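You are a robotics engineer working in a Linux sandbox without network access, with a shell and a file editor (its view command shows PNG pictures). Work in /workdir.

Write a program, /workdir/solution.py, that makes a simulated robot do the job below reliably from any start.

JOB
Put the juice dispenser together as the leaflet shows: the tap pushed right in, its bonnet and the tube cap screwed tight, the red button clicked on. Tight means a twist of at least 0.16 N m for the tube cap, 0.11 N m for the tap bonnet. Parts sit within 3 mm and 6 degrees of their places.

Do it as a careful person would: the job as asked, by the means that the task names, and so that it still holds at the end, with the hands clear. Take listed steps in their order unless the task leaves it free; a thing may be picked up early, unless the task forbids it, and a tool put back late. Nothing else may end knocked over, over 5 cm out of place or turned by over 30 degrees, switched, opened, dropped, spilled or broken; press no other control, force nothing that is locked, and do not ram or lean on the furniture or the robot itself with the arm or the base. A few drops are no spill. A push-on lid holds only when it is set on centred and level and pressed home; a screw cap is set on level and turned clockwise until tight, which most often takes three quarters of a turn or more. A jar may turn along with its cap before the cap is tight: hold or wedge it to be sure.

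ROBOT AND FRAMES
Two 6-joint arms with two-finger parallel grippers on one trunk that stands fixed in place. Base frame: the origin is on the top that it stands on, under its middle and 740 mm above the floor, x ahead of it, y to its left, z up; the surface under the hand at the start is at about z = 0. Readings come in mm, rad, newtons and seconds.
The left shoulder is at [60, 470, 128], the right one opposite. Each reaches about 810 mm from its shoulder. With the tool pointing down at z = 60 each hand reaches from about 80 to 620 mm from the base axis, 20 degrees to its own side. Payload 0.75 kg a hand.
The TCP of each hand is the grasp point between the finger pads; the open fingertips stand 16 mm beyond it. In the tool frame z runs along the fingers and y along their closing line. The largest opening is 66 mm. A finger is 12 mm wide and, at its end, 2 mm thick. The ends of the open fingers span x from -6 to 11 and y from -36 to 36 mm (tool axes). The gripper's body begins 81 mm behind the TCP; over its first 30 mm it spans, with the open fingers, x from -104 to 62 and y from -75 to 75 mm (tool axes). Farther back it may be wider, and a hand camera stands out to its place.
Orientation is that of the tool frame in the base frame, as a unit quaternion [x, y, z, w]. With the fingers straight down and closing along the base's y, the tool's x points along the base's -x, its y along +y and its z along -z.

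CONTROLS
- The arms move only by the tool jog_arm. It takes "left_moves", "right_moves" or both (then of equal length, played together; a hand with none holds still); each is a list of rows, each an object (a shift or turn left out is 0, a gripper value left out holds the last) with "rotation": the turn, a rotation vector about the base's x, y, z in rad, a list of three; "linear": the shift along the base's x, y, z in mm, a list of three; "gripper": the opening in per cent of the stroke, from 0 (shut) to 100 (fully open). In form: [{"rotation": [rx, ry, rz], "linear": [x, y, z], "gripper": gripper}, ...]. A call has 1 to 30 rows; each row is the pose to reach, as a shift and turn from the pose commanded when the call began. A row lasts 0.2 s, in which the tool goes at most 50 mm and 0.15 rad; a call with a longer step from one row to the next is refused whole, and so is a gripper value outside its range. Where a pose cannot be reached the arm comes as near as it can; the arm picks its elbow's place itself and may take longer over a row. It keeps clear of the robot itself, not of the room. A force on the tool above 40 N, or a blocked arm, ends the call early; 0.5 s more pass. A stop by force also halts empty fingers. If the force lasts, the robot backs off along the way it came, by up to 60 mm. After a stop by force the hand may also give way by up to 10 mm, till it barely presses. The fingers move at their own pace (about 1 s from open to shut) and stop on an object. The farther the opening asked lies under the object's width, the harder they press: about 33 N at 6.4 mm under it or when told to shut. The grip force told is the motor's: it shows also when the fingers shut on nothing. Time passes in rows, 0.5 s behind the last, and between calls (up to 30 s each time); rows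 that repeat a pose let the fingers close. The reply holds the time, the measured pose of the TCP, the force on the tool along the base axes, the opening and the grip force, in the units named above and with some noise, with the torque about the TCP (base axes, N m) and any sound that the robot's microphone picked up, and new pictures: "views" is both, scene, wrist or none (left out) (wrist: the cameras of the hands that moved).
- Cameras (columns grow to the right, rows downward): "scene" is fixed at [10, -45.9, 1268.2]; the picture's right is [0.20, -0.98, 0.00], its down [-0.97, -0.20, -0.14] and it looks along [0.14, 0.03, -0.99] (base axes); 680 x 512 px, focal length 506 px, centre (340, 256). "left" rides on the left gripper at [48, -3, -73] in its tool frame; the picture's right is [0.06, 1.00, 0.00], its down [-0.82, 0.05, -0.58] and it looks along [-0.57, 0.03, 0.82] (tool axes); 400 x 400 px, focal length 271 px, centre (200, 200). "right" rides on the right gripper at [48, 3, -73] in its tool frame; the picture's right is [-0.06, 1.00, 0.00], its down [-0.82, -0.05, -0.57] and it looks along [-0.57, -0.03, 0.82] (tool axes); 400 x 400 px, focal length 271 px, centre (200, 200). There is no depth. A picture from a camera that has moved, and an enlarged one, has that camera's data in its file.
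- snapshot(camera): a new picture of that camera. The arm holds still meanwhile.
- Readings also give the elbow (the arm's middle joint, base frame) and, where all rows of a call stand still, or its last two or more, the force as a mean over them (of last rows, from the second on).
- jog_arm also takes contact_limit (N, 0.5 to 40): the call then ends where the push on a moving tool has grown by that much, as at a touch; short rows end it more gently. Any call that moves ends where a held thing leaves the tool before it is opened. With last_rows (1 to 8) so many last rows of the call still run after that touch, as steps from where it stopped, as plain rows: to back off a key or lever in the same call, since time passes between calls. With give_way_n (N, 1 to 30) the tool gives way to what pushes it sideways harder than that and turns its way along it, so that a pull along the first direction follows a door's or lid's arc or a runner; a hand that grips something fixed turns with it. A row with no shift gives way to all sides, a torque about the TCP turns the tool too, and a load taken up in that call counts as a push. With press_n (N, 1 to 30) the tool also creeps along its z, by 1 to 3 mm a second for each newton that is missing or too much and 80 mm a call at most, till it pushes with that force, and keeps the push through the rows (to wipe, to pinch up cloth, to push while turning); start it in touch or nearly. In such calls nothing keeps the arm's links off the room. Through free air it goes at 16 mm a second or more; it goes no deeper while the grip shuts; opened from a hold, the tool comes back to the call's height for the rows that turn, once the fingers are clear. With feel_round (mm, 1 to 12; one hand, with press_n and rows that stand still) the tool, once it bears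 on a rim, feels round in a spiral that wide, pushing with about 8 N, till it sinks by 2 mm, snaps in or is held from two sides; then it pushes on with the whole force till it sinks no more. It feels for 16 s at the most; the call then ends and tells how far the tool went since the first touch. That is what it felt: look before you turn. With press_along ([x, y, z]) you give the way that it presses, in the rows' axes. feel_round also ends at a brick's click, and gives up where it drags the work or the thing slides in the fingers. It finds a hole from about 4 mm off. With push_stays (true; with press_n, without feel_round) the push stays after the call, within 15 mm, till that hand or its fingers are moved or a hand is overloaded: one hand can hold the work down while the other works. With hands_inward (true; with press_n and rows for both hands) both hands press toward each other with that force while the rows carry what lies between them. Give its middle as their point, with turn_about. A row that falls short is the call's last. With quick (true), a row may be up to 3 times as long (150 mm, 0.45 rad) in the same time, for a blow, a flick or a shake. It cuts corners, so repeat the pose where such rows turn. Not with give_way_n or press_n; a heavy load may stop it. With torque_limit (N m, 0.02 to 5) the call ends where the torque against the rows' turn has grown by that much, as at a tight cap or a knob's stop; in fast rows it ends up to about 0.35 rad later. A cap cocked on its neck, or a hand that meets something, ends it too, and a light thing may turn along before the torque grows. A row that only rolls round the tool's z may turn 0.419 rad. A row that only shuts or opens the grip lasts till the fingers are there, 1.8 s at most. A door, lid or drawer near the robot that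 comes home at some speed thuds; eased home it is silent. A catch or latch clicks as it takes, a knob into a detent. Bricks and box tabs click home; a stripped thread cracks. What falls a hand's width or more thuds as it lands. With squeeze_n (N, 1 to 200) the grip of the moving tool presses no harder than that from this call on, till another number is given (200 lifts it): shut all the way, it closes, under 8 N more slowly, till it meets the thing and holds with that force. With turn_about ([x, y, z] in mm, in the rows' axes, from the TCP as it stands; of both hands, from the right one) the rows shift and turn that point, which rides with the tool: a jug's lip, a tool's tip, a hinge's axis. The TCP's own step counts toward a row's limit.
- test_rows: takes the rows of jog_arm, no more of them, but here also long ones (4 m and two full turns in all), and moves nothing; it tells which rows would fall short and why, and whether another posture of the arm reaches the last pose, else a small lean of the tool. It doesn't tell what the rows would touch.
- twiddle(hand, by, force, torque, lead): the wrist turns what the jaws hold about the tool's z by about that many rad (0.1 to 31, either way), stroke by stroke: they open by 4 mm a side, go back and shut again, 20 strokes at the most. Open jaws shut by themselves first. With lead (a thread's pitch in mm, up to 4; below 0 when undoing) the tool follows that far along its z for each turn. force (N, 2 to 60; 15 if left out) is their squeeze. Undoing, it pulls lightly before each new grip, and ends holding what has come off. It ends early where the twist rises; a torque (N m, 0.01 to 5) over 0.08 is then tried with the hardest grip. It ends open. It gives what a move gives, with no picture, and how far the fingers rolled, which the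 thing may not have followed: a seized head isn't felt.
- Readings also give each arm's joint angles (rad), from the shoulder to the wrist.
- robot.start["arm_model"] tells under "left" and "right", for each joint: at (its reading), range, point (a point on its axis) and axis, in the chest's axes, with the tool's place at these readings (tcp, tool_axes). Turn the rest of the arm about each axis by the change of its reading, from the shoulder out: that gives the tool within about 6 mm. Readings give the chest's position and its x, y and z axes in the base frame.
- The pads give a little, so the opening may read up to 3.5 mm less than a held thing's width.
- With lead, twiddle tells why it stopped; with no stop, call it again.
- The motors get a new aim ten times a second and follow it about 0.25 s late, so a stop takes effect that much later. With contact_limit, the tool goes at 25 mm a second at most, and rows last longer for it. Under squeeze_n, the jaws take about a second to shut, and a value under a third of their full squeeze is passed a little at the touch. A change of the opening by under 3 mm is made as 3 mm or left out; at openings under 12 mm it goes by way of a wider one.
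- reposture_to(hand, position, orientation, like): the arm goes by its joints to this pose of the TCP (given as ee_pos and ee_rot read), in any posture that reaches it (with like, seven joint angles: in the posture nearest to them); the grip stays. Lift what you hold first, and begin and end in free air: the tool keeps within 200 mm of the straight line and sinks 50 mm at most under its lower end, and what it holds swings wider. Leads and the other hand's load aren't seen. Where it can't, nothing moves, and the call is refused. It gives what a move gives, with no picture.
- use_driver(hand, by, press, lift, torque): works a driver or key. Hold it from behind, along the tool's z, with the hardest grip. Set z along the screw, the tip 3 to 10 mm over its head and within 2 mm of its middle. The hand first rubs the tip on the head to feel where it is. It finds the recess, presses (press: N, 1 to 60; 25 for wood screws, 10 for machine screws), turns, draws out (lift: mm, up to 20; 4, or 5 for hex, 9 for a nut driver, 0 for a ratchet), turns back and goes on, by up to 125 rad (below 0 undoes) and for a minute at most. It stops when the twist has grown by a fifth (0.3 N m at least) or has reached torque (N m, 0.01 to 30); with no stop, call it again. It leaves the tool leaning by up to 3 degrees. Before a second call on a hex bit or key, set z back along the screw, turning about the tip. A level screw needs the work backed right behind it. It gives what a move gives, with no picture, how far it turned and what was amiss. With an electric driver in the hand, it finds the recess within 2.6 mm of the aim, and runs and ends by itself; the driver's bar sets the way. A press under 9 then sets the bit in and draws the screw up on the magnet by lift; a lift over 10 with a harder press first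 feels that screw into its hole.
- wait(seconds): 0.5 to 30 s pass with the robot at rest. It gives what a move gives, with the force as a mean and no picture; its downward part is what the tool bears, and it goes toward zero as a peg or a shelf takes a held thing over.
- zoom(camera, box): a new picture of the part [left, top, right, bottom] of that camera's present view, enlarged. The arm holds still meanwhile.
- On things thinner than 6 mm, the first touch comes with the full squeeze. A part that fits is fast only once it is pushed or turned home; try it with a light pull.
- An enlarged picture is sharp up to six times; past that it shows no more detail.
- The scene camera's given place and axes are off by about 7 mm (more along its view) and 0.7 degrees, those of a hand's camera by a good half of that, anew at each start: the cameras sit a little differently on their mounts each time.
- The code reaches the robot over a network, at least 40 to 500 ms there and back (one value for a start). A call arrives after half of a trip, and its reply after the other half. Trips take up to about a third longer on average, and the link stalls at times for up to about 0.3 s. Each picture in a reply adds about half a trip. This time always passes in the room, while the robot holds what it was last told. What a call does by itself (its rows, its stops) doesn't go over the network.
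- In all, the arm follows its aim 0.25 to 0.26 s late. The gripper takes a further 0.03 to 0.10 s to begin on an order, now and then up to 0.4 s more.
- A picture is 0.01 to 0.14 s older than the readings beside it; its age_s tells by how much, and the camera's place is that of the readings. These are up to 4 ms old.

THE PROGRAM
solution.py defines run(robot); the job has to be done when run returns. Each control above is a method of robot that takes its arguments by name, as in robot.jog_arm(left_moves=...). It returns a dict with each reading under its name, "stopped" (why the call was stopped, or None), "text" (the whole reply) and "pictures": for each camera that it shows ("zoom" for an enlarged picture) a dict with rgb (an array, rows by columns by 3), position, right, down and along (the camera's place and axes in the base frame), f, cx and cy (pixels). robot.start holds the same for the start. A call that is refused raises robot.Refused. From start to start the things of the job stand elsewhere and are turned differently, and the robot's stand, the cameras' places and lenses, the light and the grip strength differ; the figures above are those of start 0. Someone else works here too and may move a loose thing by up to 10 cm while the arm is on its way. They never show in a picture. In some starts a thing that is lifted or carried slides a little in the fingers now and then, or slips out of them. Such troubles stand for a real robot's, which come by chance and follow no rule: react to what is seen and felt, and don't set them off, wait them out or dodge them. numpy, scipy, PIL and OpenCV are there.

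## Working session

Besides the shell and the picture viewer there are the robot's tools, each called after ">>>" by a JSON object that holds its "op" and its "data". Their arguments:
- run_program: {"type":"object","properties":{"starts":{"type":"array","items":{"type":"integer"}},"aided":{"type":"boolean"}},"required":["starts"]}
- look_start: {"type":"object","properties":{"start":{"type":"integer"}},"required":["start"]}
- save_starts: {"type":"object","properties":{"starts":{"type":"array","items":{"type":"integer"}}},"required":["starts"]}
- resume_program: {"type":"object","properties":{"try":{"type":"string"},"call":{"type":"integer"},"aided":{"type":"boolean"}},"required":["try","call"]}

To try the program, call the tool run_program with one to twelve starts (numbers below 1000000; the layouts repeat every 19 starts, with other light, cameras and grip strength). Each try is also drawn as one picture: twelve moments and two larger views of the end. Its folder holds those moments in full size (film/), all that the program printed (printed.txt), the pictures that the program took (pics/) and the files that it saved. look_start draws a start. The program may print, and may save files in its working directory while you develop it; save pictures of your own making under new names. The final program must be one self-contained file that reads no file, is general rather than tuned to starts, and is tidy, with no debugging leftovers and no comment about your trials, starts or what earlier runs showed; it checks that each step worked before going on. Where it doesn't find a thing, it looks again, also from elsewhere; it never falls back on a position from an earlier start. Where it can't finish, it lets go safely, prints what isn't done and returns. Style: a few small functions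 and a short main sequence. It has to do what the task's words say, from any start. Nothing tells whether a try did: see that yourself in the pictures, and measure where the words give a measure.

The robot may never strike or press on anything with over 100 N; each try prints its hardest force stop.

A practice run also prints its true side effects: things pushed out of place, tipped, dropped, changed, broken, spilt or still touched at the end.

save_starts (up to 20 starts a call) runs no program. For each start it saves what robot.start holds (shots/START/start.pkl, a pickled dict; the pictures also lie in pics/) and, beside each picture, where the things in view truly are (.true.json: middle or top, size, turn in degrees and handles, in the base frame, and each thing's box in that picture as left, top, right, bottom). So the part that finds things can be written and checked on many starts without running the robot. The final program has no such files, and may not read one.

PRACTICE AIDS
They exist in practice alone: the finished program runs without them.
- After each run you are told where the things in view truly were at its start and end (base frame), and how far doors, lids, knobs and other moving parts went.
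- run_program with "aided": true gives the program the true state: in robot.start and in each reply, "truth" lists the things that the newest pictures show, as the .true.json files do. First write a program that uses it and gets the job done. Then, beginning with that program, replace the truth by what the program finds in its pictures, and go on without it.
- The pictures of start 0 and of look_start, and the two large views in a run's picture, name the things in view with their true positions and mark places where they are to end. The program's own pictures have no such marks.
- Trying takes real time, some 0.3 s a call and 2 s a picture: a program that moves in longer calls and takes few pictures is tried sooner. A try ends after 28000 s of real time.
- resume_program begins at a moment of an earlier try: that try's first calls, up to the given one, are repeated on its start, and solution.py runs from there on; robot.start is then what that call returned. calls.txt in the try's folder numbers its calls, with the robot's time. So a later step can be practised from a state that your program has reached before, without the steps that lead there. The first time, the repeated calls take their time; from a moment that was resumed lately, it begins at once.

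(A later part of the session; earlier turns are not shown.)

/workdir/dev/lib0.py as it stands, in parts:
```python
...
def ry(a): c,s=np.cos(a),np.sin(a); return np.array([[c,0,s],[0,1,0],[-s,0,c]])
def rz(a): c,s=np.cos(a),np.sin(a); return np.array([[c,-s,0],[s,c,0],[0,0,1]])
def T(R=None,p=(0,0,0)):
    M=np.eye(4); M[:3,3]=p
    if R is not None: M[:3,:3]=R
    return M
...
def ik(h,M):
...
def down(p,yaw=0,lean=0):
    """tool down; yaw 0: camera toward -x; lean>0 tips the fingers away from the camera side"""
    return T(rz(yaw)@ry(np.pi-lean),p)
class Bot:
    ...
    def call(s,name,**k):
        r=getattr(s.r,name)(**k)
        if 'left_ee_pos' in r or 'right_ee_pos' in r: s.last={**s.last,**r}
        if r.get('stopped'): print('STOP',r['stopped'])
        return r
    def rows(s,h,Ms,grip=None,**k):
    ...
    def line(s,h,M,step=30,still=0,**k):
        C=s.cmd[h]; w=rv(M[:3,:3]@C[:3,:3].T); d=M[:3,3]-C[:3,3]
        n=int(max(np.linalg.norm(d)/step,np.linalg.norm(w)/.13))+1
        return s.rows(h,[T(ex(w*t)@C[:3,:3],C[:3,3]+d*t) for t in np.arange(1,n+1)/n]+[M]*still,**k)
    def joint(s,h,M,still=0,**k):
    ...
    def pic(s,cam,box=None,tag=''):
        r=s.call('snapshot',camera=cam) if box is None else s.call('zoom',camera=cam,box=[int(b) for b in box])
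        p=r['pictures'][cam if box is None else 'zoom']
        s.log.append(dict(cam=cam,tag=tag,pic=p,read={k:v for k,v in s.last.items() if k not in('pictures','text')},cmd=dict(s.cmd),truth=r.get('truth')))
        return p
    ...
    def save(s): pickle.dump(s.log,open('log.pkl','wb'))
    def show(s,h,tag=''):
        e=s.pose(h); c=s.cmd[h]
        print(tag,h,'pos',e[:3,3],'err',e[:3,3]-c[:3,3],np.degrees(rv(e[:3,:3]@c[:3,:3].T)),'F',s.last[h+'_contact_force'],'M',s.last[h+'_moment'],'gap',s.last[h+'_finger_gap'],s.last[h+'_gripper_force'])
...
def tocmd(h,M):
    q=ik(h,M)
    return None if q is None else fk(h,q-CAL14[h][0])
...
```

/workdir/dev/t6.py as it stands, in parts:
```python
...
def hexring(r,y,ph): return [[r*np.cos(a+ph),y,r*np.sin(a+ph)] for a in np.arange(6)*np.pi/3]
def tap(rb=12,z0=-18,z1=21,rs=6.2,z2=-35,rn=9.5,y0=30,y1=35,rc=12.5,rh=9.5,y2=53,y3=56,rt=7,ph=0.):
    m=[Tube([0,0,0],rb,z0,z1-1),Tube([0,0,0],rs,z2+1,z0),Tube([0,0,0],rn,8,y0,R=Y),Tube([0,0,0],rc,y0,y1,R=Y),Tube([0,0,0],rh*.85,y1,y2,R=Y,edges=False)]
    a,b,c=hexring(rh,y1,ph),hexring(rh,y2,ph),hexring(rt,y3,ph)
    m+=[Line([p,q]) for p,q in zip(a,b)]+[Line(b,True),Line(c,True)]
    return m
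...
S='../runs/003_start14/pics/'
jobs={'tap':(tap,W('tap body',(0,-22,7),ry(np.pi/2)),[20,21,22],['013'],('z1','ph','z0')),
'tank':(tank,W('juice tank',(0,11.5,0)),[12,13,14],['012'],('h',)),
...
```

View /workdir/pics/a.png

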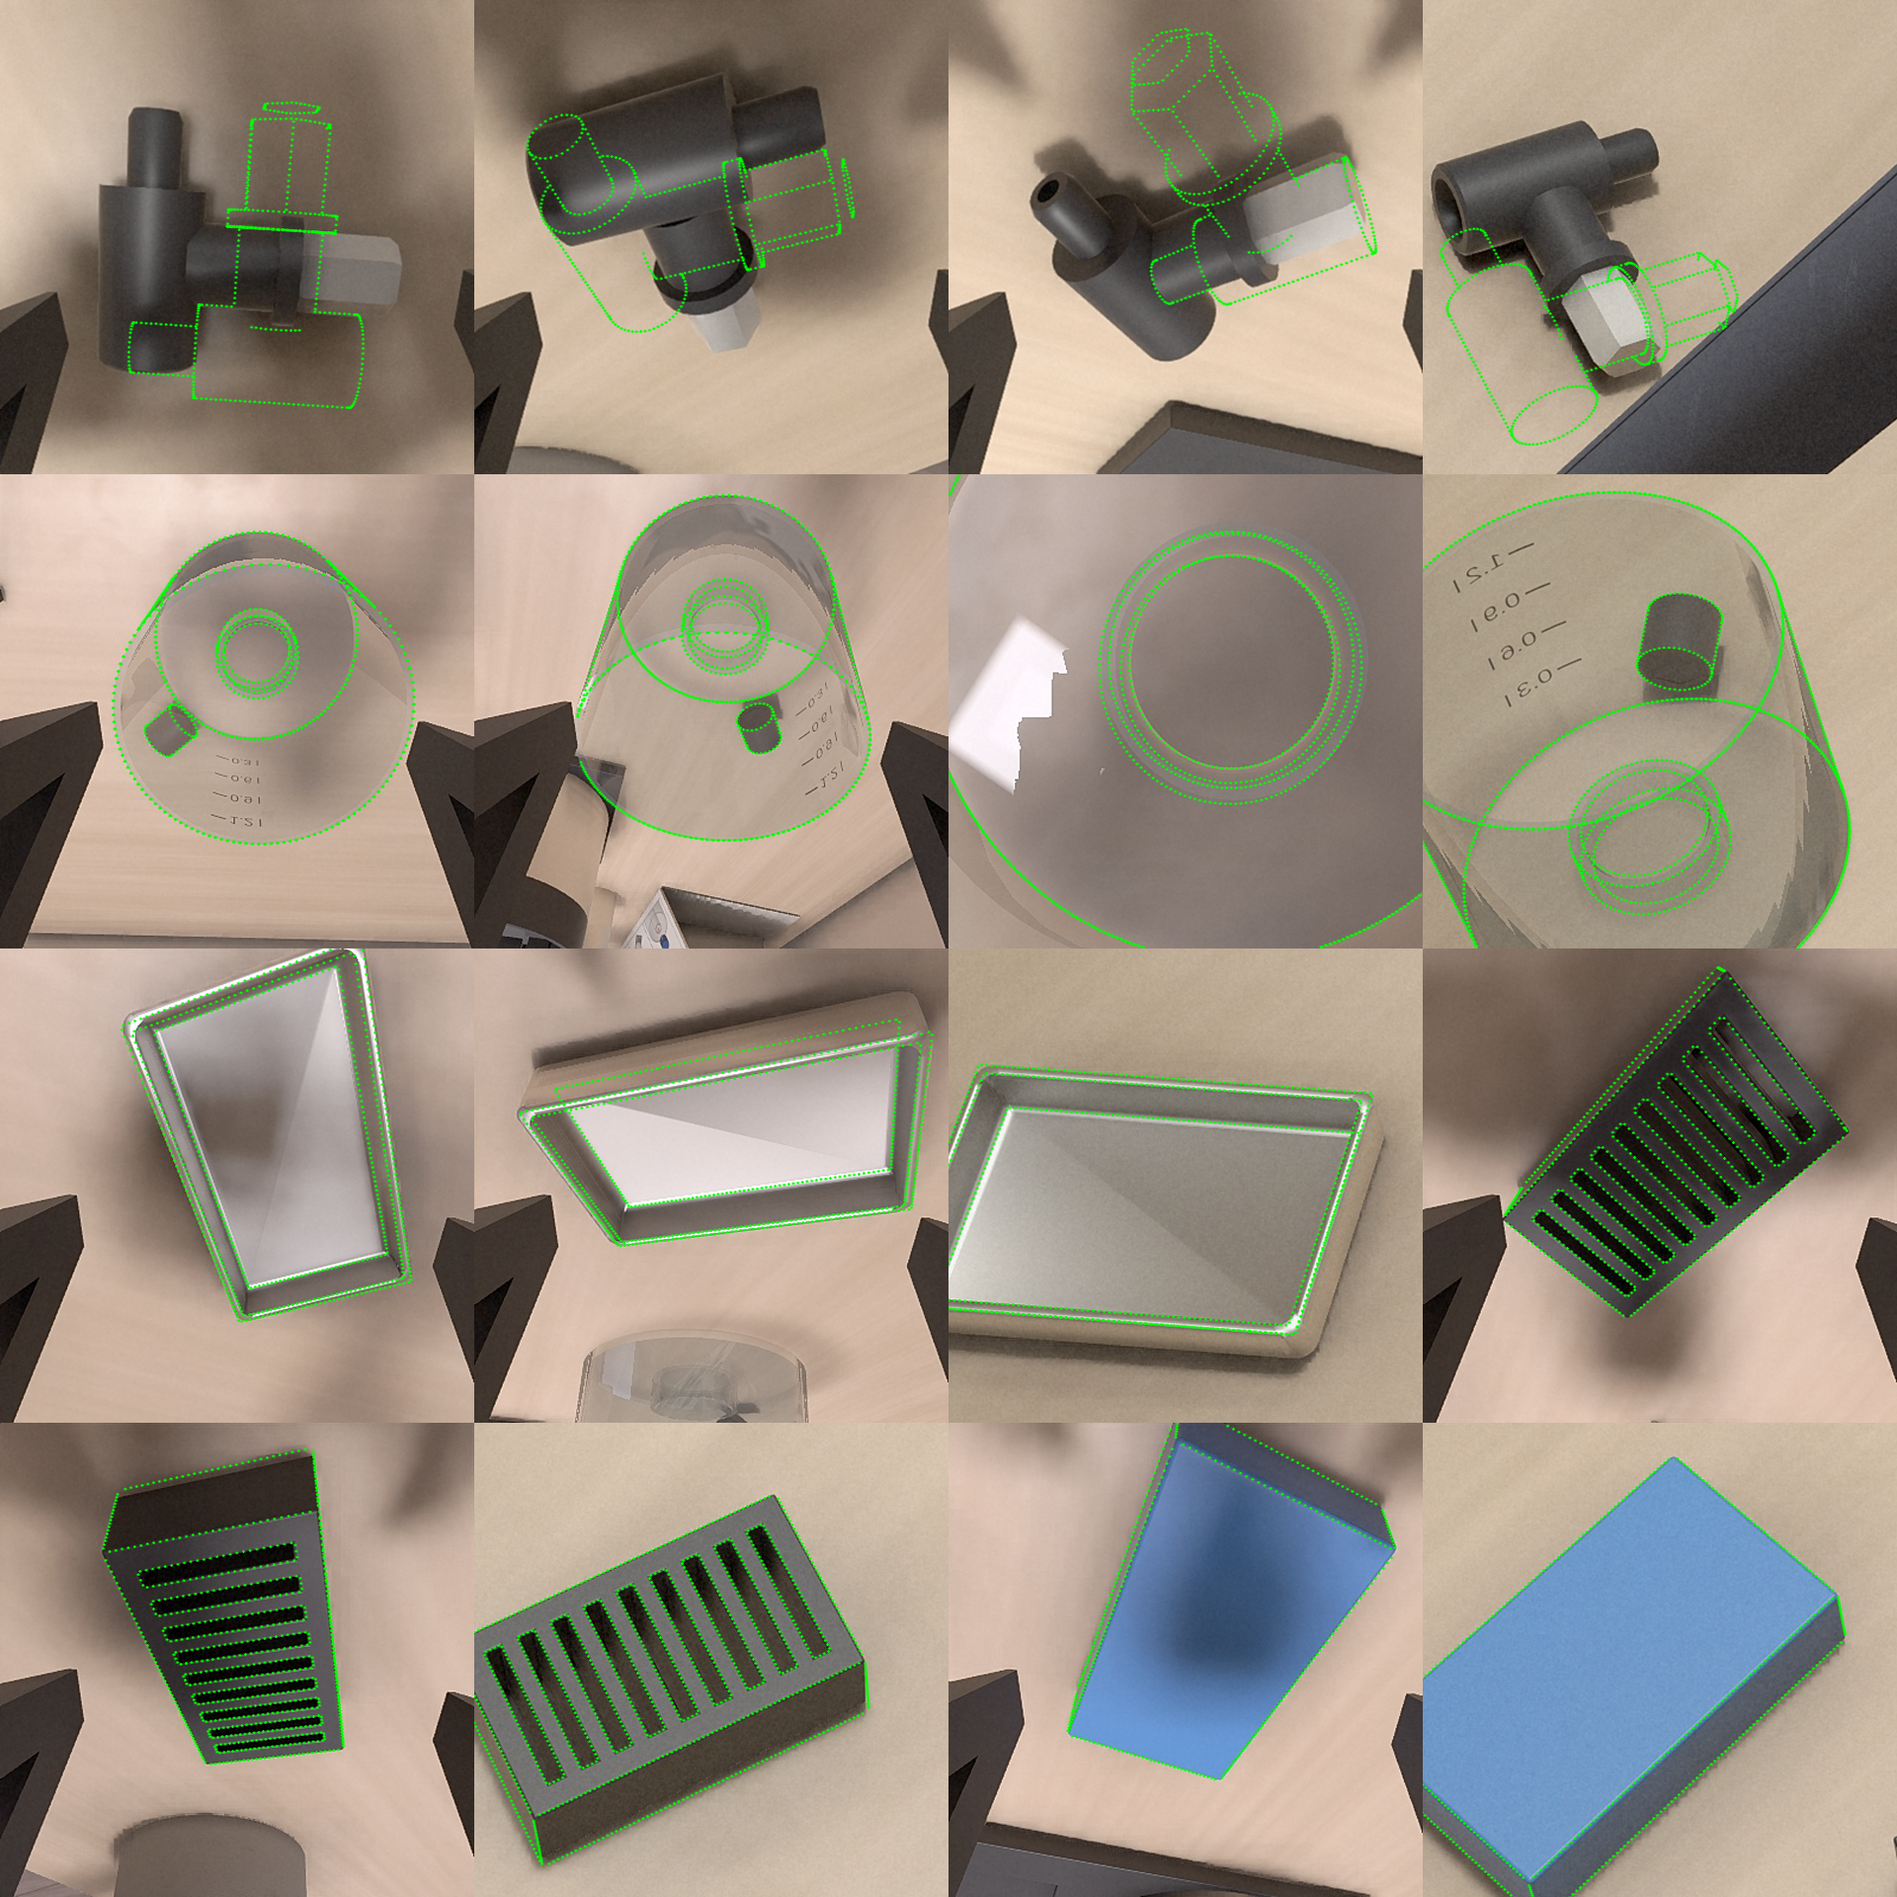

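```bash
cd /workdir/dev; sed -i "s/W('tap body',(0,-22,7),ry(np.pi\/2))/W('tap body',(0,-22,7),rz(-np.pi\/2)@ry(np.pi\/2))/" t6.py; python3 t6.py tap holder bonnet cap button tube lid
```

```text
tap
{'rb': 12.24, 'z0': -18.0, 'z1': 21.0, 'rs': 5.94, 'z2': -34.49, 'rn': 9.75, 'y0': 30.08, 'y1': 35.12, 'rc': 12.55, 'rh': 9.55, 'y2': 55.03, 'y3': 56.54, 'rt': 8.14, 'ph': 0.0}
sd {'rb': 0.04, 'rs': 0.03, 'z2': 0.08, 'rn': 0.05, 'y0': 0.1, 'y1': 0.11, 'rc': 0.05, 'rh': 0.05, 'y2': 0.16, 'y3': 0.15, 'rt': 0.13}
score [0.28 0.39 0.28 0.24]
    [5.86 0.74 2.36] [-0.9  -0.46  0.41]
    [1.32 3.61 0.53] [-1.83  2.3   0.55]
    [0.04 0.96 4.65] [-1.18 -1.06  0.19]
    [ 2.91 -4.41  0.59] [-0.96  0.48  0.79]
holder
{'w': 110.0, 'd': 79.94, 'h': 21.66, 'hx': -30.0, 'hy': -21.05, 'hr': 6.59, 'px': 35.12, 'py': -21.12, 'pr': 6.25, 'pz': 34.02, 'sr': 3.47, 'sz': 56.86, 'bx': -26.82, 'by': 27.33, 'bw': 17.25, 'bd': 9.33, 'bz': 21.98}
sd {'d': 0.1, 'h': 0.08, 'hx': 0.08, 'hy': 0.08, 'hr': 0.05, 'px': 0.06, 'py': 0.07, 'pr': 0.03, 'pz': 0.16, 'sr': 0.03, 'sz': 0.3, 'bx': 0.19, 'by': 0.11, 'bw': 0.38, 'bd': 0.16, 'bz': 0.22}
score [0.48 0.56 0.68]
    [-3.96  0.26 -0.62] [-0.48  0.04 -0.  ]
    [-4.55 -1.   -1.66] [-0.56  0.13  0.16]
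    [  7.49  12.74 -17.18] [-0.02  0.09  0.61]
bonnet
{'r': 16.25, 'h': 16.0, 'ri': 4.48}
sd {'r': 0.07, 'ri': 0.03}
score [0.7  0.3  0.44]
    [-1.17 -3.05 -2.89] [-1.2   0.6   0.11]
    [-1.4  -3.04 -0.25] [-0.22 -0.91  0.84]
    [-2.26 -3.04 -0.41] [ 0.3  -0.19  0.04]
cap
{'r': 24.27, 'h': 16.0}
sd {'r': 0.1}
score [0.35 0.41]
    [-4.   -0.39 -0.3 ] [0.18 0.31 0.5 ]
    [-3.02  4.1  -6.15] [0.06 0.25 0.14]
button
{'r': 11.0, 'h': 12.92, 'rt': 8.0, 'ht': 15.83}
sd {'h': 0.06, 'rt': 0.02, 'ht': 0.06}
score [0.62 0.55]
    [ 3.6  -0.56 -0.68] [0.15 0.34 0.69]
    [  0.15 -11.36 -11.16] [ 0.31 -0.48  0.26]
tube
{'r': 20.0, 'h': 118.26, 'ri': 18.32}
sd {'h': 0.45, 'ri': 0.05}
score [0.63 0.67]
    [-1.28 -2.9   0.54] [-0.01 -0.26  0.35]
    [ -8.64   3.22 -10.71] [-0.24  0.09  0.11]
lid
{'r': 67.0, 'z0': 7.64, 'z1': 7.65, 'rk': 12.72, 'k0': 32.23, 'k1': 45.32}
sd {'z0': 1.38, 'z1': 1.38, 'rk': 0.05, 'k0': 1.39, 'k1': 1.39}
score [0.61 0.74]
    [2.02 3.3  1.55] [-0.39 -1.81  0.72]
    [ 7.73  0.65 -7.77] [-0.63 -0.79  0.19]
```

View /workdir/pics/a.png

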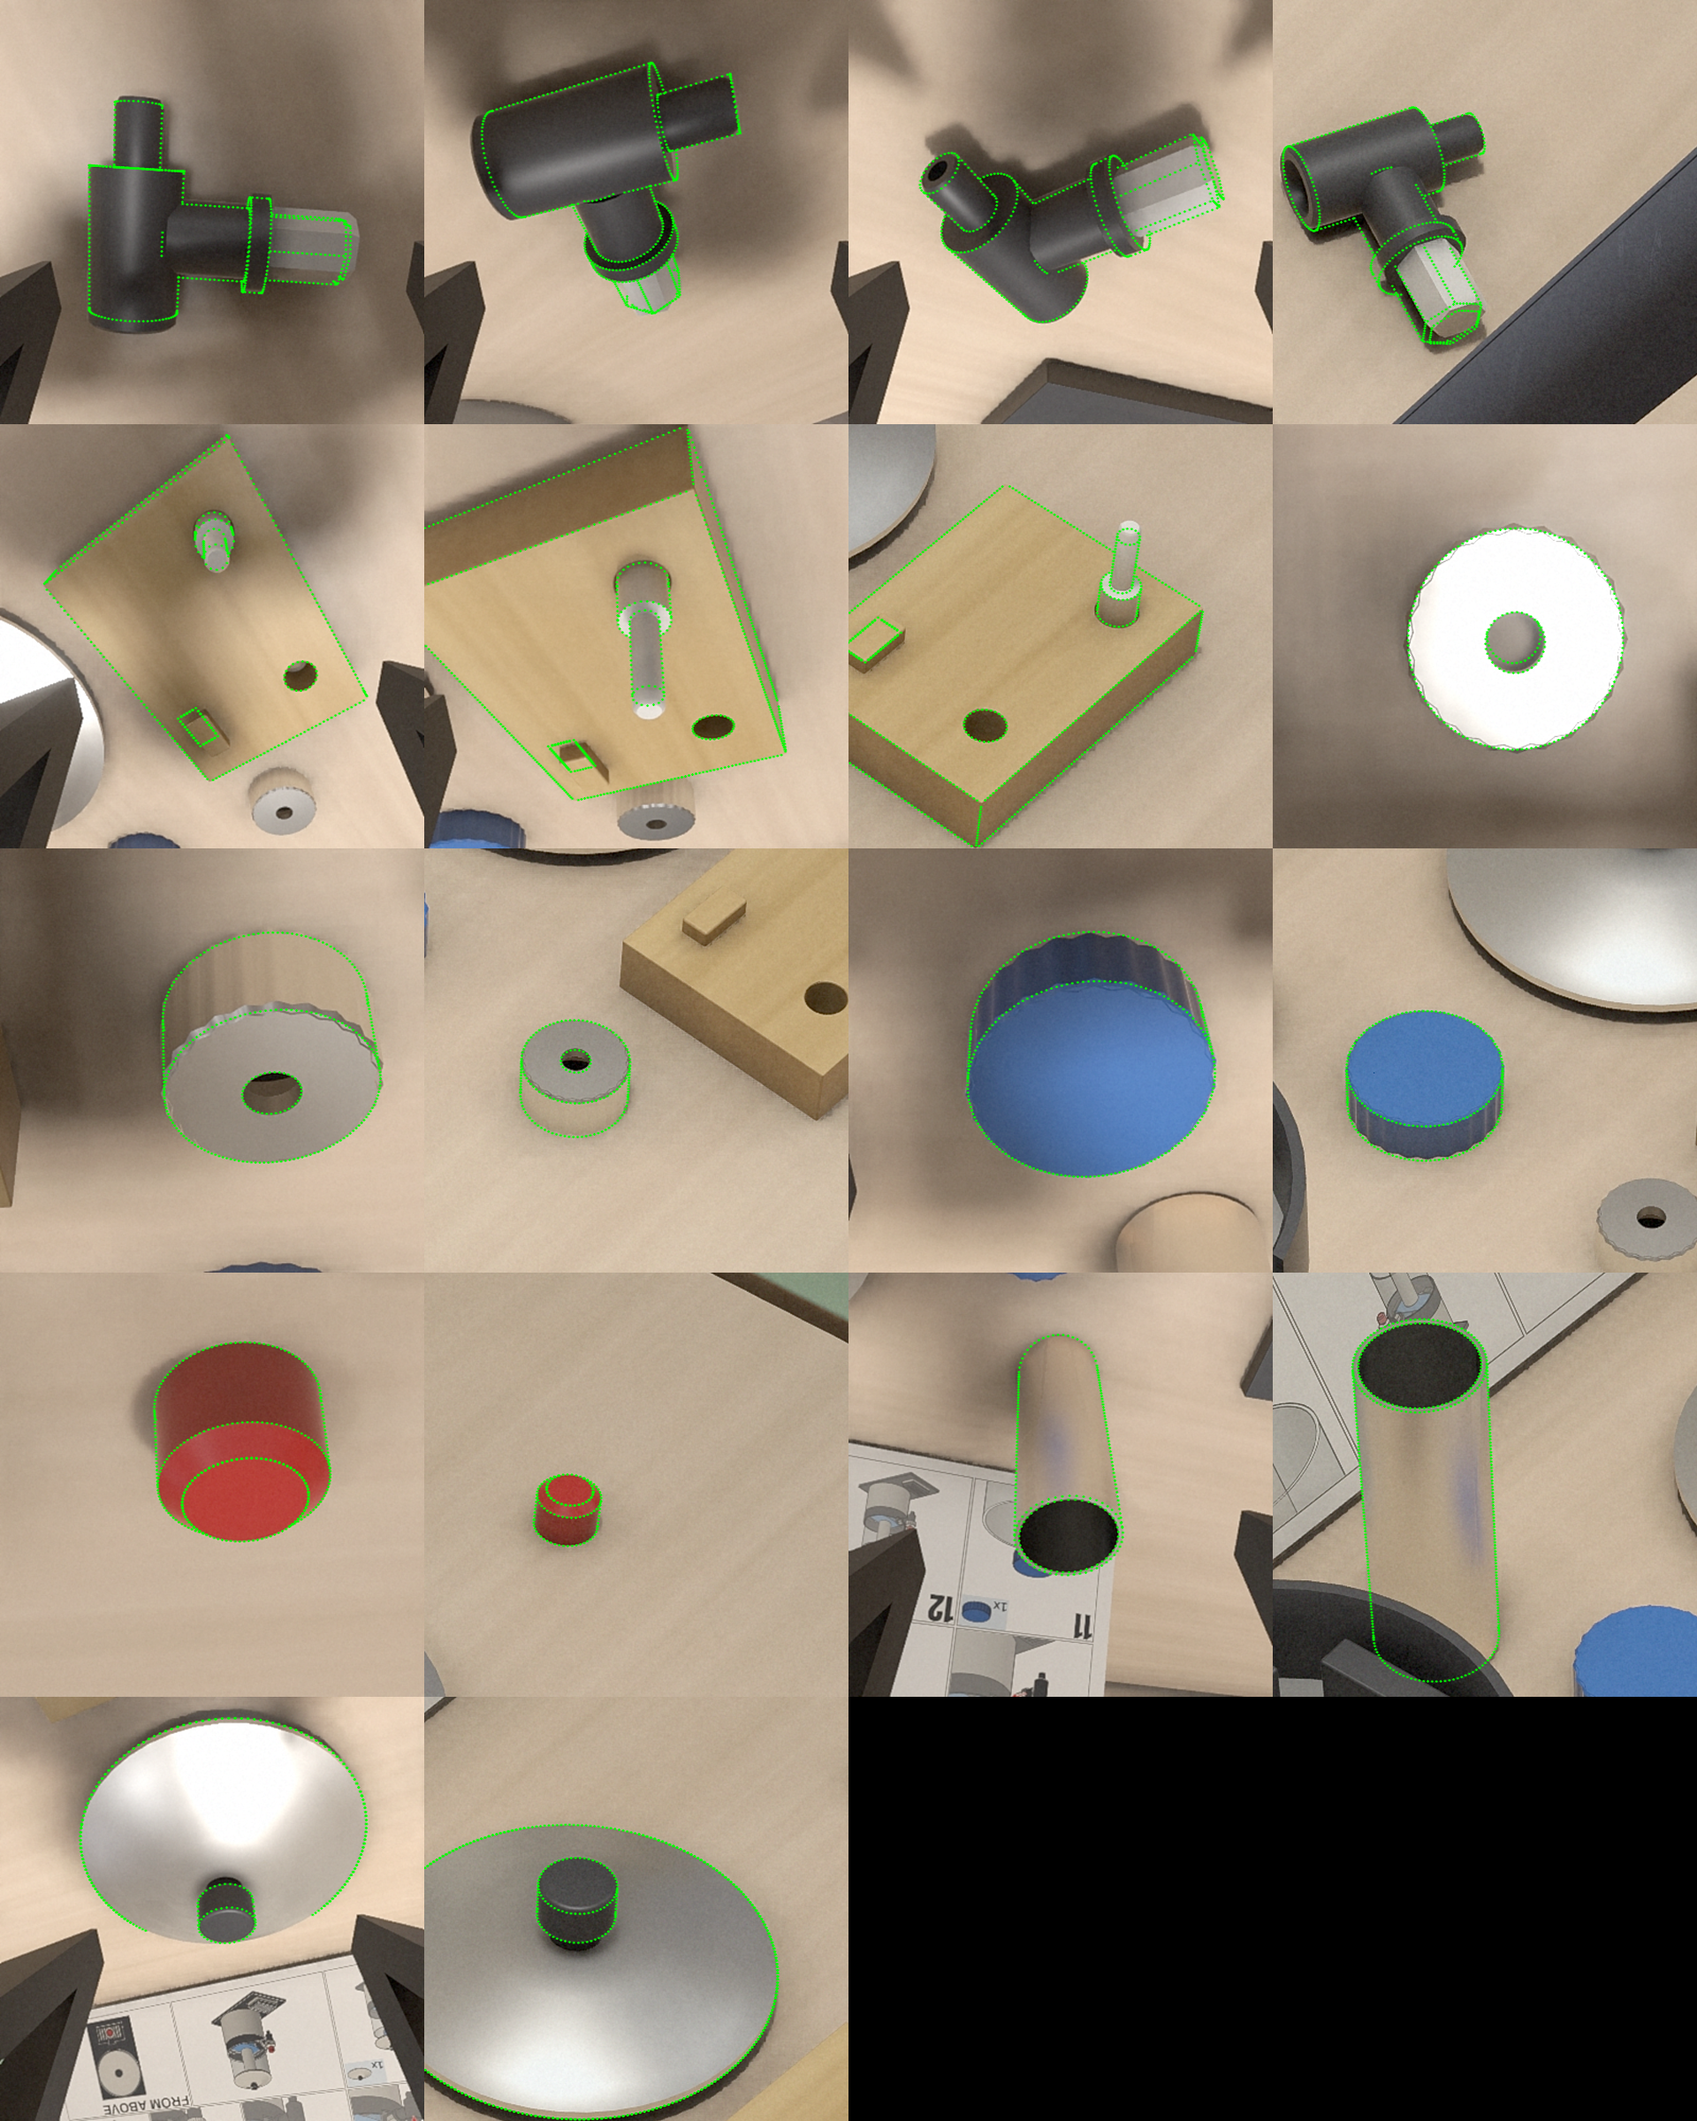

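```bash
cd /workdir/dev; sed -i "s/rt=7,ph=0.)/rt=7,ph=np.pi\/6)/; s/z0=-18,z1=21,rs=6.2/z0=-18,z1=22,rs=6.2/; s/('z1','ph','z0')/('ph',)/" t6.py; python3 t6.py tap; cd ..; cat > solution.py <<'EOF'
import sys; sys.path.insert(0,'/workdir/dev')
from lib0 import *
def run(robot):
    b=Bot(robot); h='right'
    def st():
        r=b.call('snapshot',camera='scene'); print([t for t in r['truth'] if 'stand' in t['name']])
    b.joint('left',down([300,380,300]))
    S=T(rz(np.radians(-85)),[269,-43,0])
    # pinch the ring wall on the right side (local +x is base -y)
    G=S@T(rz(np.pi/2)@ry(np.pi),[69,44,147+4])
    if ik(h,G) is None: print('no')
    U=G.copy(); U[2,3]+=60
    b.joint(h,tocmd(h,U),grip=35,still=2); b.show(h)
    b.pic(h)
    b.line(h,tocmd(h,G@T(None,[0,0,-2])),step=10,still=3); b.show(h); b.pic(h)
    b.rows(h,[b.cmd[h]],grip=0); b.show(h,'shut'); b.pic(h)
    for i in range(7):
        r=b.line(h,T(None,[-10,0,0])@b.cmd[h],step=5,still=2); b.show(h,'drag'); print(r.get('right_mean force'))
    st()
    for i in range(5):
        r=b.line(h,T(None,[0,0,6])@b.cmd[h],step=5,still=2); b.show(h,'lift'); print(r.get('right_mean force'))
    st()
    b.line(h,T(None,[0,0,-30])@b.cmd[h],step=3,still=2); b.show(h,'down')
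    b.rows(h,[b.cmd[h]],grip=35); b.show(h,'open')
    b.line(h,T(None,[0,0,60])@b.cmd[h],step=20,still=2); b.show(h,'up')
    st()
    b.save()
EOF
```

```text
tap
{'rb': 11.89, 'z0': -15.98, 'z1': 24.04, 'rs': 5.75, 'z2': -32.69, 'rn': 9.5, 'y0': 28.91, 'y1': 33.73, 'rc': 12.29, 'rh': 9.26, 'y2': 54.72, 'y3': 55.98, 'rt': 7.76, 'ph': 0.52}
sd {'rb': 0.05, 'z0': 0.08, 'z1': 0.11, 'rs': 0.04, 'z2': 0.14, 'rn': 0.05, 'y0': 0.13, 'y1': 0.15, 'rc': 0.06, 'rh': 0.05, 'y2': 0.24, 'y3': 0.23, 'rt': 0.09}
score [0.47 0.56 0.52 0.54]
    [-1.32  1.38  0.32] [-0.31 -0.29  1.1 ]
    [-1.66  1.43 -1.02] [-0.51  0.58  1.05]
    [-1.48  1.77  1.11] [-0.28 -0.2   1.41]
    [ 7.6  -7.7  -3.43] [-1.09 -0.15  1.3 ]
```

>>> {"op": "run_program", "data": {"starts": [14], "aided": true}}

```text
start 14: the program ran to its end; ended at 40 s after 25 calls; force stops 0; side effects: none; picture: runs/006_start14/film.png
truly, at the start (base frame, mm): dispenser stand middle [269.0, -43.0, 74.0], turned -85.0 degrees; drip pan middle [344.0, 381.0, 8.0], turned -143.0 degrees; drip grid middle [107.0, 125.0, 11.0], turned 68.0 degrees; cooling block middle [223.0, 166.0, 11.0], turned 90.0 degrees; juice tank middle [410.0, 187.0, 60.0], turned 43.0 degrees; tap body middle [68.0, -171.0, 12.0], turned 151.0 degrees; valve plunger middle [201.0, -357.0, 35.0], turned -92.0 degrees; ice tube middle [409.0, -200.0, 60.0], turned -179.0 degrees; tank lid middle [351.0, -351.0, 24.0], turned -2.0 degrees; tap bonnet middle [249.0, -226.0, 8.0], turned -167.0 degrees; tap button middle [331.0, -503.0, 8.0], turned 84.0 degrees; tube cap middle [341.0, -228.0, 8.0], turned -107.0 degrees; tap holder middle [223.0, -323.0, 14.0], turned -92.0 degrees; leaflet middle [568.0, -354.0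, 133.0], turned -89.0 degrees
truly, at the end (base frame, mm): dispenser stand middle [225.0, -59.0, 74.0], turned -91.0 degrees; drip pan middle [344.0, 381.0, 8.0], turned -143.0 degrees; drip grid middle [107.0, 125.0, 11.0], turned 68.0 degrees; cooling block middle [223.0, 166.0, 11.0], turned 90.0 degrees; juice tank middle [410.0, 187.0, 60.0], turned 43.0 degrees; tap body middle [68.0, -171.0, 12.0], turned 151.0 degrees; valve plunger middle [201.0, -357.0, 35.0], turned -92.0 degrees; ice tube middle [409.0, -200.0, 60.0], turned -179.0 degrees; tank lid middle [351.0, -351.0, 24.0], turned -2.0 degrees; tap bonnet middle [249.0, -226.0, 8.0], turned -167.0 degrees; tap button middle [331.0, -503.0, 8.0], turned 84.0 degrees; tube cap middle [341.0, -228.0, 8.0], turned -107.0 degrees; tap holder middle [223.0, -323.0, 14.0], turned -92.0 degrees; leaflet middle [568.0, -354.0, 133.0], turned -89.0 degrees
-0.33] gap 5.1 33.4
[14.33, 15.43, 7.03]
drag right pos [ 313.6 -114.6  155.9] err [21.08 -4.    2.1 ] [ 1.31 -1.82 -4.07] F [16.7, 14.5, 8.0] M [-0.01, 0.13, -0.41] gap 5.1 33.3
[16.29, 13.9, 6.98]
drag right pos [ 308.4 -118.4  156. ] err [25.88 -7.8   2.2 ] [ 0.86 -1.86 -4.54] F [18.0, 11.7, 6.5] M [0.03, 0.07, -0.42] gap 5.1 33.3
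[17.25, 11.82, 5.79]
drag right pos [ 303.3 -121.7  155.5] err [ 30.78 -11.1    1.7 ] [ 0.79 -2.12 -5.45] F [18.8, 11.4, 6.4] M [0.01, 0.1, -0.46] gap 5.5 33.1
[17.8, 10.41, 6.23]
drag right pos [ 296.5 -124.6  155.4] err [ 33.98 -14.     1.6 ] [ 0.46 -2.15 -6.03] F [17.6, 7.0, 6.1] M [0.06, 0.05, -0.38] gap 5.5 33.8
[17.45, 7.39, 6.03]
drag right pos [ 291.4 -126.4  155.7] err [ 38.88 -15.8    1.9 ] [ 0.26 -2.41 -6.61] F [18.8, 5.4, 7.4] M [0.07, 0.06, -0.43] gap 5.5 32.8
[18.59, 5.72, 6.99]
[{'name': 'dispenser stand', 'centre': [245.0, -59.0, 74.0], 'size': [148.0, 236.0, 147.0], 'yaw': -89.0, 'tilt': 0, 'foot_top_z': [0.0, 147.0]}]
lift right pos [ 277.8 -125.   155.7] err [ 25.28 -14.4   -4.1 ] [-0.98 -1.42 -5.4 ] F [9.6, -1.9, -2.3] M [0.32, -0.25, -0.3] gap 6.6 33.3
[10.08, -1.27, -1.68]
lift right pos [ 275.  -126.2  155.8] err [ 22.48 -15.6  -10.  ] [-1.58 -0.99 -5.32] F [6.1, -5.8, -8.4] M [0.37, -0.32, -0.34] gap 6.6 32.8
[6.53, -5.02, -8.02]
lift right pos [ 270.3 -124.3  159.3] err [ 17.78 -13.7  -12.5 ] [-1.85 -0.54 -4.76] F [3.4, -5.3, -11.2] M [0.23, -0.31, -0.34] gap 7.0 33.3
[4.63, -5.17, -10.7]
lift right pos [ 267.  -122.8  162.7] err [ 14.48 -12.2  -15.1 ] [-1.99 -0.31 -4.54] F [4.3, -3.6, -12.8] M [0.13, -0.34, -0.33] gap 7.0 33.1
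[3.81, -4.33, -12.91]
lift right pos [ 262.7 -120.3  168.4] err [ 10.18  -9.7  -15.4 ] [-2.14  0.04 -4.09] F [2.5, -4.4, -15.8] M [0.02, -0.3, -0.42] gap 7.4 33.2
[1.79, -4.13, -15.74]
[{'name': 'dispenser stand', 'centre': [222.0, -57.0, 79.0], 'size': [148.0, 236.0, 147.0], 'yaw': -95.0, 'tilt': 5, 'foot_top_z': [-1.0, 159.0]}]
down right pos [ 268.2 -126.1  157.3] err [ 15.68 -15.5    3.5 ] [-1.38 -0.85 -4.51] F [2.2, -11.6, 11.6] M [-0.09, 0.25, -0.43] gap 6.2 33.1
open right pos [ 258.4 -117.3  155.9] err [ 5.88 -6.7   2.1 ] [-0.8  -0.61 -1.06] F [0.5, -6.1, 2.0] M [0.0, -0.02, -0.03] gap 24.2 3.3
up right pos [ 255.  -111.9  204.3] err [ 2.48 -1.3  -9.5 ] [-1.1   0.07 -0.28] F [0.0, -1.2, -3.2] M [0.16, -0.14, 0.01] gap 23.4 0.0
[{'name': 'dispenser stand', 'centre': [225.0, -59.0, 74.0], 'size': [148.0, 236.0, 147.0], 'yaw': -91.0, 'tilt': 0, 'foot_top_z': [0.0, 147.0]}]
```

```bash
cd /workdir; ls; ls runs dev; cat dev/lib0.py
```

```text
dev
pics
runs
shots
solution.py
start0
tool_a.py
tool_layouts.py
dev:
__pycache__
kin.py
lib0.py
meas.py
sheet.py
showlog.py
t1.py
t2.pkl
t2.py
t3.pkl
t3.py
t4.py
t5.py
t6.py
vis0.py

runs:
001_start0
003_start14
004_start14
005_start14
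006_start14
import numpy as np, pickle, time
from scipy.spatial.transform import Rotation as Rot
np.set_printoptions(precision=2,suppress=True,linewidth=200)
def rx(a): c,s=np.cos(a),np.sin(a); return np.array([[1,0,0],[0,c,-s],[0,s,c]])
def ry(a): c,s=np.cos(a),np.sin(a); return np.array([[c,0,s],[0,1,0],[-s,0,c]])
def rz(a): c,s=np.cos(a),np.sin(a); return np.array([[c,-s,0],[s,c,0],[0,0,1]])
def T(R=None,p=(0,0,0)):
    M=np.eye(4); M[:3,3]=p
    if R is not None: M[:3,:3]=R
    return M
def inv(M): return T(M[:3,:3].T,-M[:3,:3].T@M[:3,3])
def rv(R): return Rot.from_matrix(R[:3,:3]).as_rotvec()
def ex(v): return Rot.from_rotvec(v).as_matrix()
SIDE={'left':1,'right':-1}
LO=np.array([-3.054,-1.815,.035,-3.054,-1.832,-3.054]); HI=np.array([3.054,1.221,3.106,3.054,2.199,3.054])
UP=np.hypot(59.55,300); BEND=np.arctan2(59.55,300)
def fk(h,q):
    s=-SIDE[h]
    p=np.array([60,470.*SIDE[h],128]); R=rz(s*q[0])@ry(q[1])
    e=p+R@[59.55,0,300]; R=R@ry(q[2])
    w=e+R@[0,0,300]; R=R@rz(s*q[3])@ry(q[4])@rz(s*q[5])
    return T(R,w+R@[0,0,199.7])
def ik(h,M):
    s=-SIDE[h]
    w=M[:3,3]-199.7*M[:3,2]-[60,470.*SIDE[h],128]
    a=np.arctan2(w[1],w[0]); d=np.linalg.norm(w)
    c=(d*d-UP*UP-300*300)/(2*UP*300)
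    if abs(c)>0.995: return None
    b=np.arccos(c)
    q2=np.arctan2(np.hypot(w[0],w[1]),w[2])-np.arctan2(300*np.sin(b),UP+300*np.cos(b))-BEND
    q3=b+BEND
    W=(rz(a)@ry(q2+q3)).T@M[:3,:3]
    q=np.array([s*a,q2,q3,s*np.arctan2(W[1,2],W[0,2]),np.arccos(np.clip(W[2,2],-1,1)),s*np.arctan2(W[2,1],-W[2,0])])
    return q if np.all(q>LO+.03) and np.all(q<HI-.03) else None
def down(p,yaw=0,lean=0):
    """tool down; yaw 0: camera toward -x; lean>0 tips the fingers away from the camera side"""
    return T(rz(yaw)@ry(np.pi-lean),p)
class Bot:
    def __init__(s,robot):
        s.r=robot; s.last=robot.start; s.log=[]
        s.cmd={h:s.pose(h) for h in SIDE}
    def pose(s,h): return T(Rot.from_quat(s.last[h+'_ee_rot']).as_matrix(),s.last[h+'_ee_pos'])
    def q(s,h): return np.delete(s.last[h+'_joint angles'],2)
    def call(s,name,**k):
        r=getattr(s.r,name)(**k)
        if 'left_ee_pos' in r or 'right_ee_pos' in r: s.last={**s.last,**r}
        if r.get('stopped'): print('STOP',r['stopped'])
        return r
    def rows(s,h,Ms,grip=None,**k):
        for i in range(0,len(Ms),30):
            C=s.cmd[h]
            rows=[{'linear':(M[:3,3]-C[:3,3]).tolist(),'rotation':rv(M[:3,:3]@C[:3,:3].T).tolist()} for M in Ms[i:i+30]]
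            if grip is not None: rows[0]['gripper']=grip
            r=s.call('jog_arm',**{h+'_moves':rows},**k)
            s.cmd[h]=Ms[i:i+30][-1]
            if r.get('stopped'): s.cmd[h]=s.pose(h); break
        return r
    def line(s,h,M,step=30,still=0,**k):
        C=s.cmd[h]; w=rv(M[:3,:3]@C[:3,:3].T); d=M[:3,3]-C[:3,3]
        n=int(max(np.linalg.norm(d)/step,np.linalg.norm(w)/.13))+1
        return s.rows(h,[T(ex(w*t)@C[:3,:3],C[:3,3]+d*t) for t in np.arange(1,n+1)/n]+[M]*still,**k)
    def joint(s,h,M,still=0,**k):
        q0=ik(h,s.cmd[h]); q1=ik(h,M)
        if q0 is None: q0=s.q(h)
        n=1
        while True:
            Ms=[s.cmd[h]]+[fk(h,q0+(q1-q0)*t) for t in np.arange(1,n+1)/n]
            if all(np.linalg.norm(a[:3,3]-b[:3,3])<45 and np.linalg.norm(rv(a[:3,:3].T@b[:3,:3]))<.14 for a,b in zip(Ms,Ms[1:])): break
            n+=1
        return s.rows(h,Ms[1:]+[M]*still,**k)
    def pic(s,cam,box=None,tag=''):
        r=s.call('snapshot',camera=cam) if box is None else s.call('zoom',camera=cam,box=[int(b) for b in box])
        p=r['pictures'][cam if box is None else 'zoom']
        s.log.append(dict(cam=cam,tag=tag,pic=p,read={k:v for k,v in s.last.items() if k not in('pictures','text')},cmd=dict(s.cmd),truth=r.get('truth')))
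        return p
    def zoom_at(s,cam,c,pt,size,tag=''):
        d=np.array(pt)-c['position']; z=d@c['along']; u=c['cx']+c['f']*(d@c['right'])/z; v=c['cy']+c['f']*(d@c['down'])/z
        H,W=c['rgb'].shape[:2]
        hh=min(H/2,max(H/12,size/2*c['f']/z)); hw=hh*W/H
        u=np.clip(u,hw,W-hw); v=np.clip(v,hh,H-hh)
        return s.pic(cam,[u-hw,v-hh,u+hw,v+hh],tag)
    def save(s): pickle.dump(s.log,open('log.pkl','wb'))
    def show(s,h,tag=''):
        e=s.pose(h); c=s.cmd[h]
        print(tag,h,'pos',e[:3,3],'err',e[:3,3]-c[:3,3],np.degrees(rv(e[:3,:3]@c[:3,:3].T)),'F',s.last[h+'_contact_force'],'M',s.last[h+'_moment'],'gap',s.last[h+'_finger_gap'],s.last[h+'_gripper_force'])
CAL14={'left':(np.radians([0.66,0.73,-0.85,-4.45,2.71,-0.05]),[-3.86,-2.05,2.57]),'right':(np.radians([-1.3,-0.04,0.11,4.25,-0.24,-0.11]),[3.32,-4.32,-7.42])}
def tocmd(h,M):
    q=ik(h,M)
    return None if q is None else fk(h,q-CAL14[h][0])
def lookpose(aim,dist,yaw,lean,ang=.36):
    R=rz(yaw)@ry(np.pi-lean); look=R@np.array([-np.sin(ang),0,np.cos(ang)])
    return T(R,np.array(aim)-look*dist-R@[48,0,-73])
```

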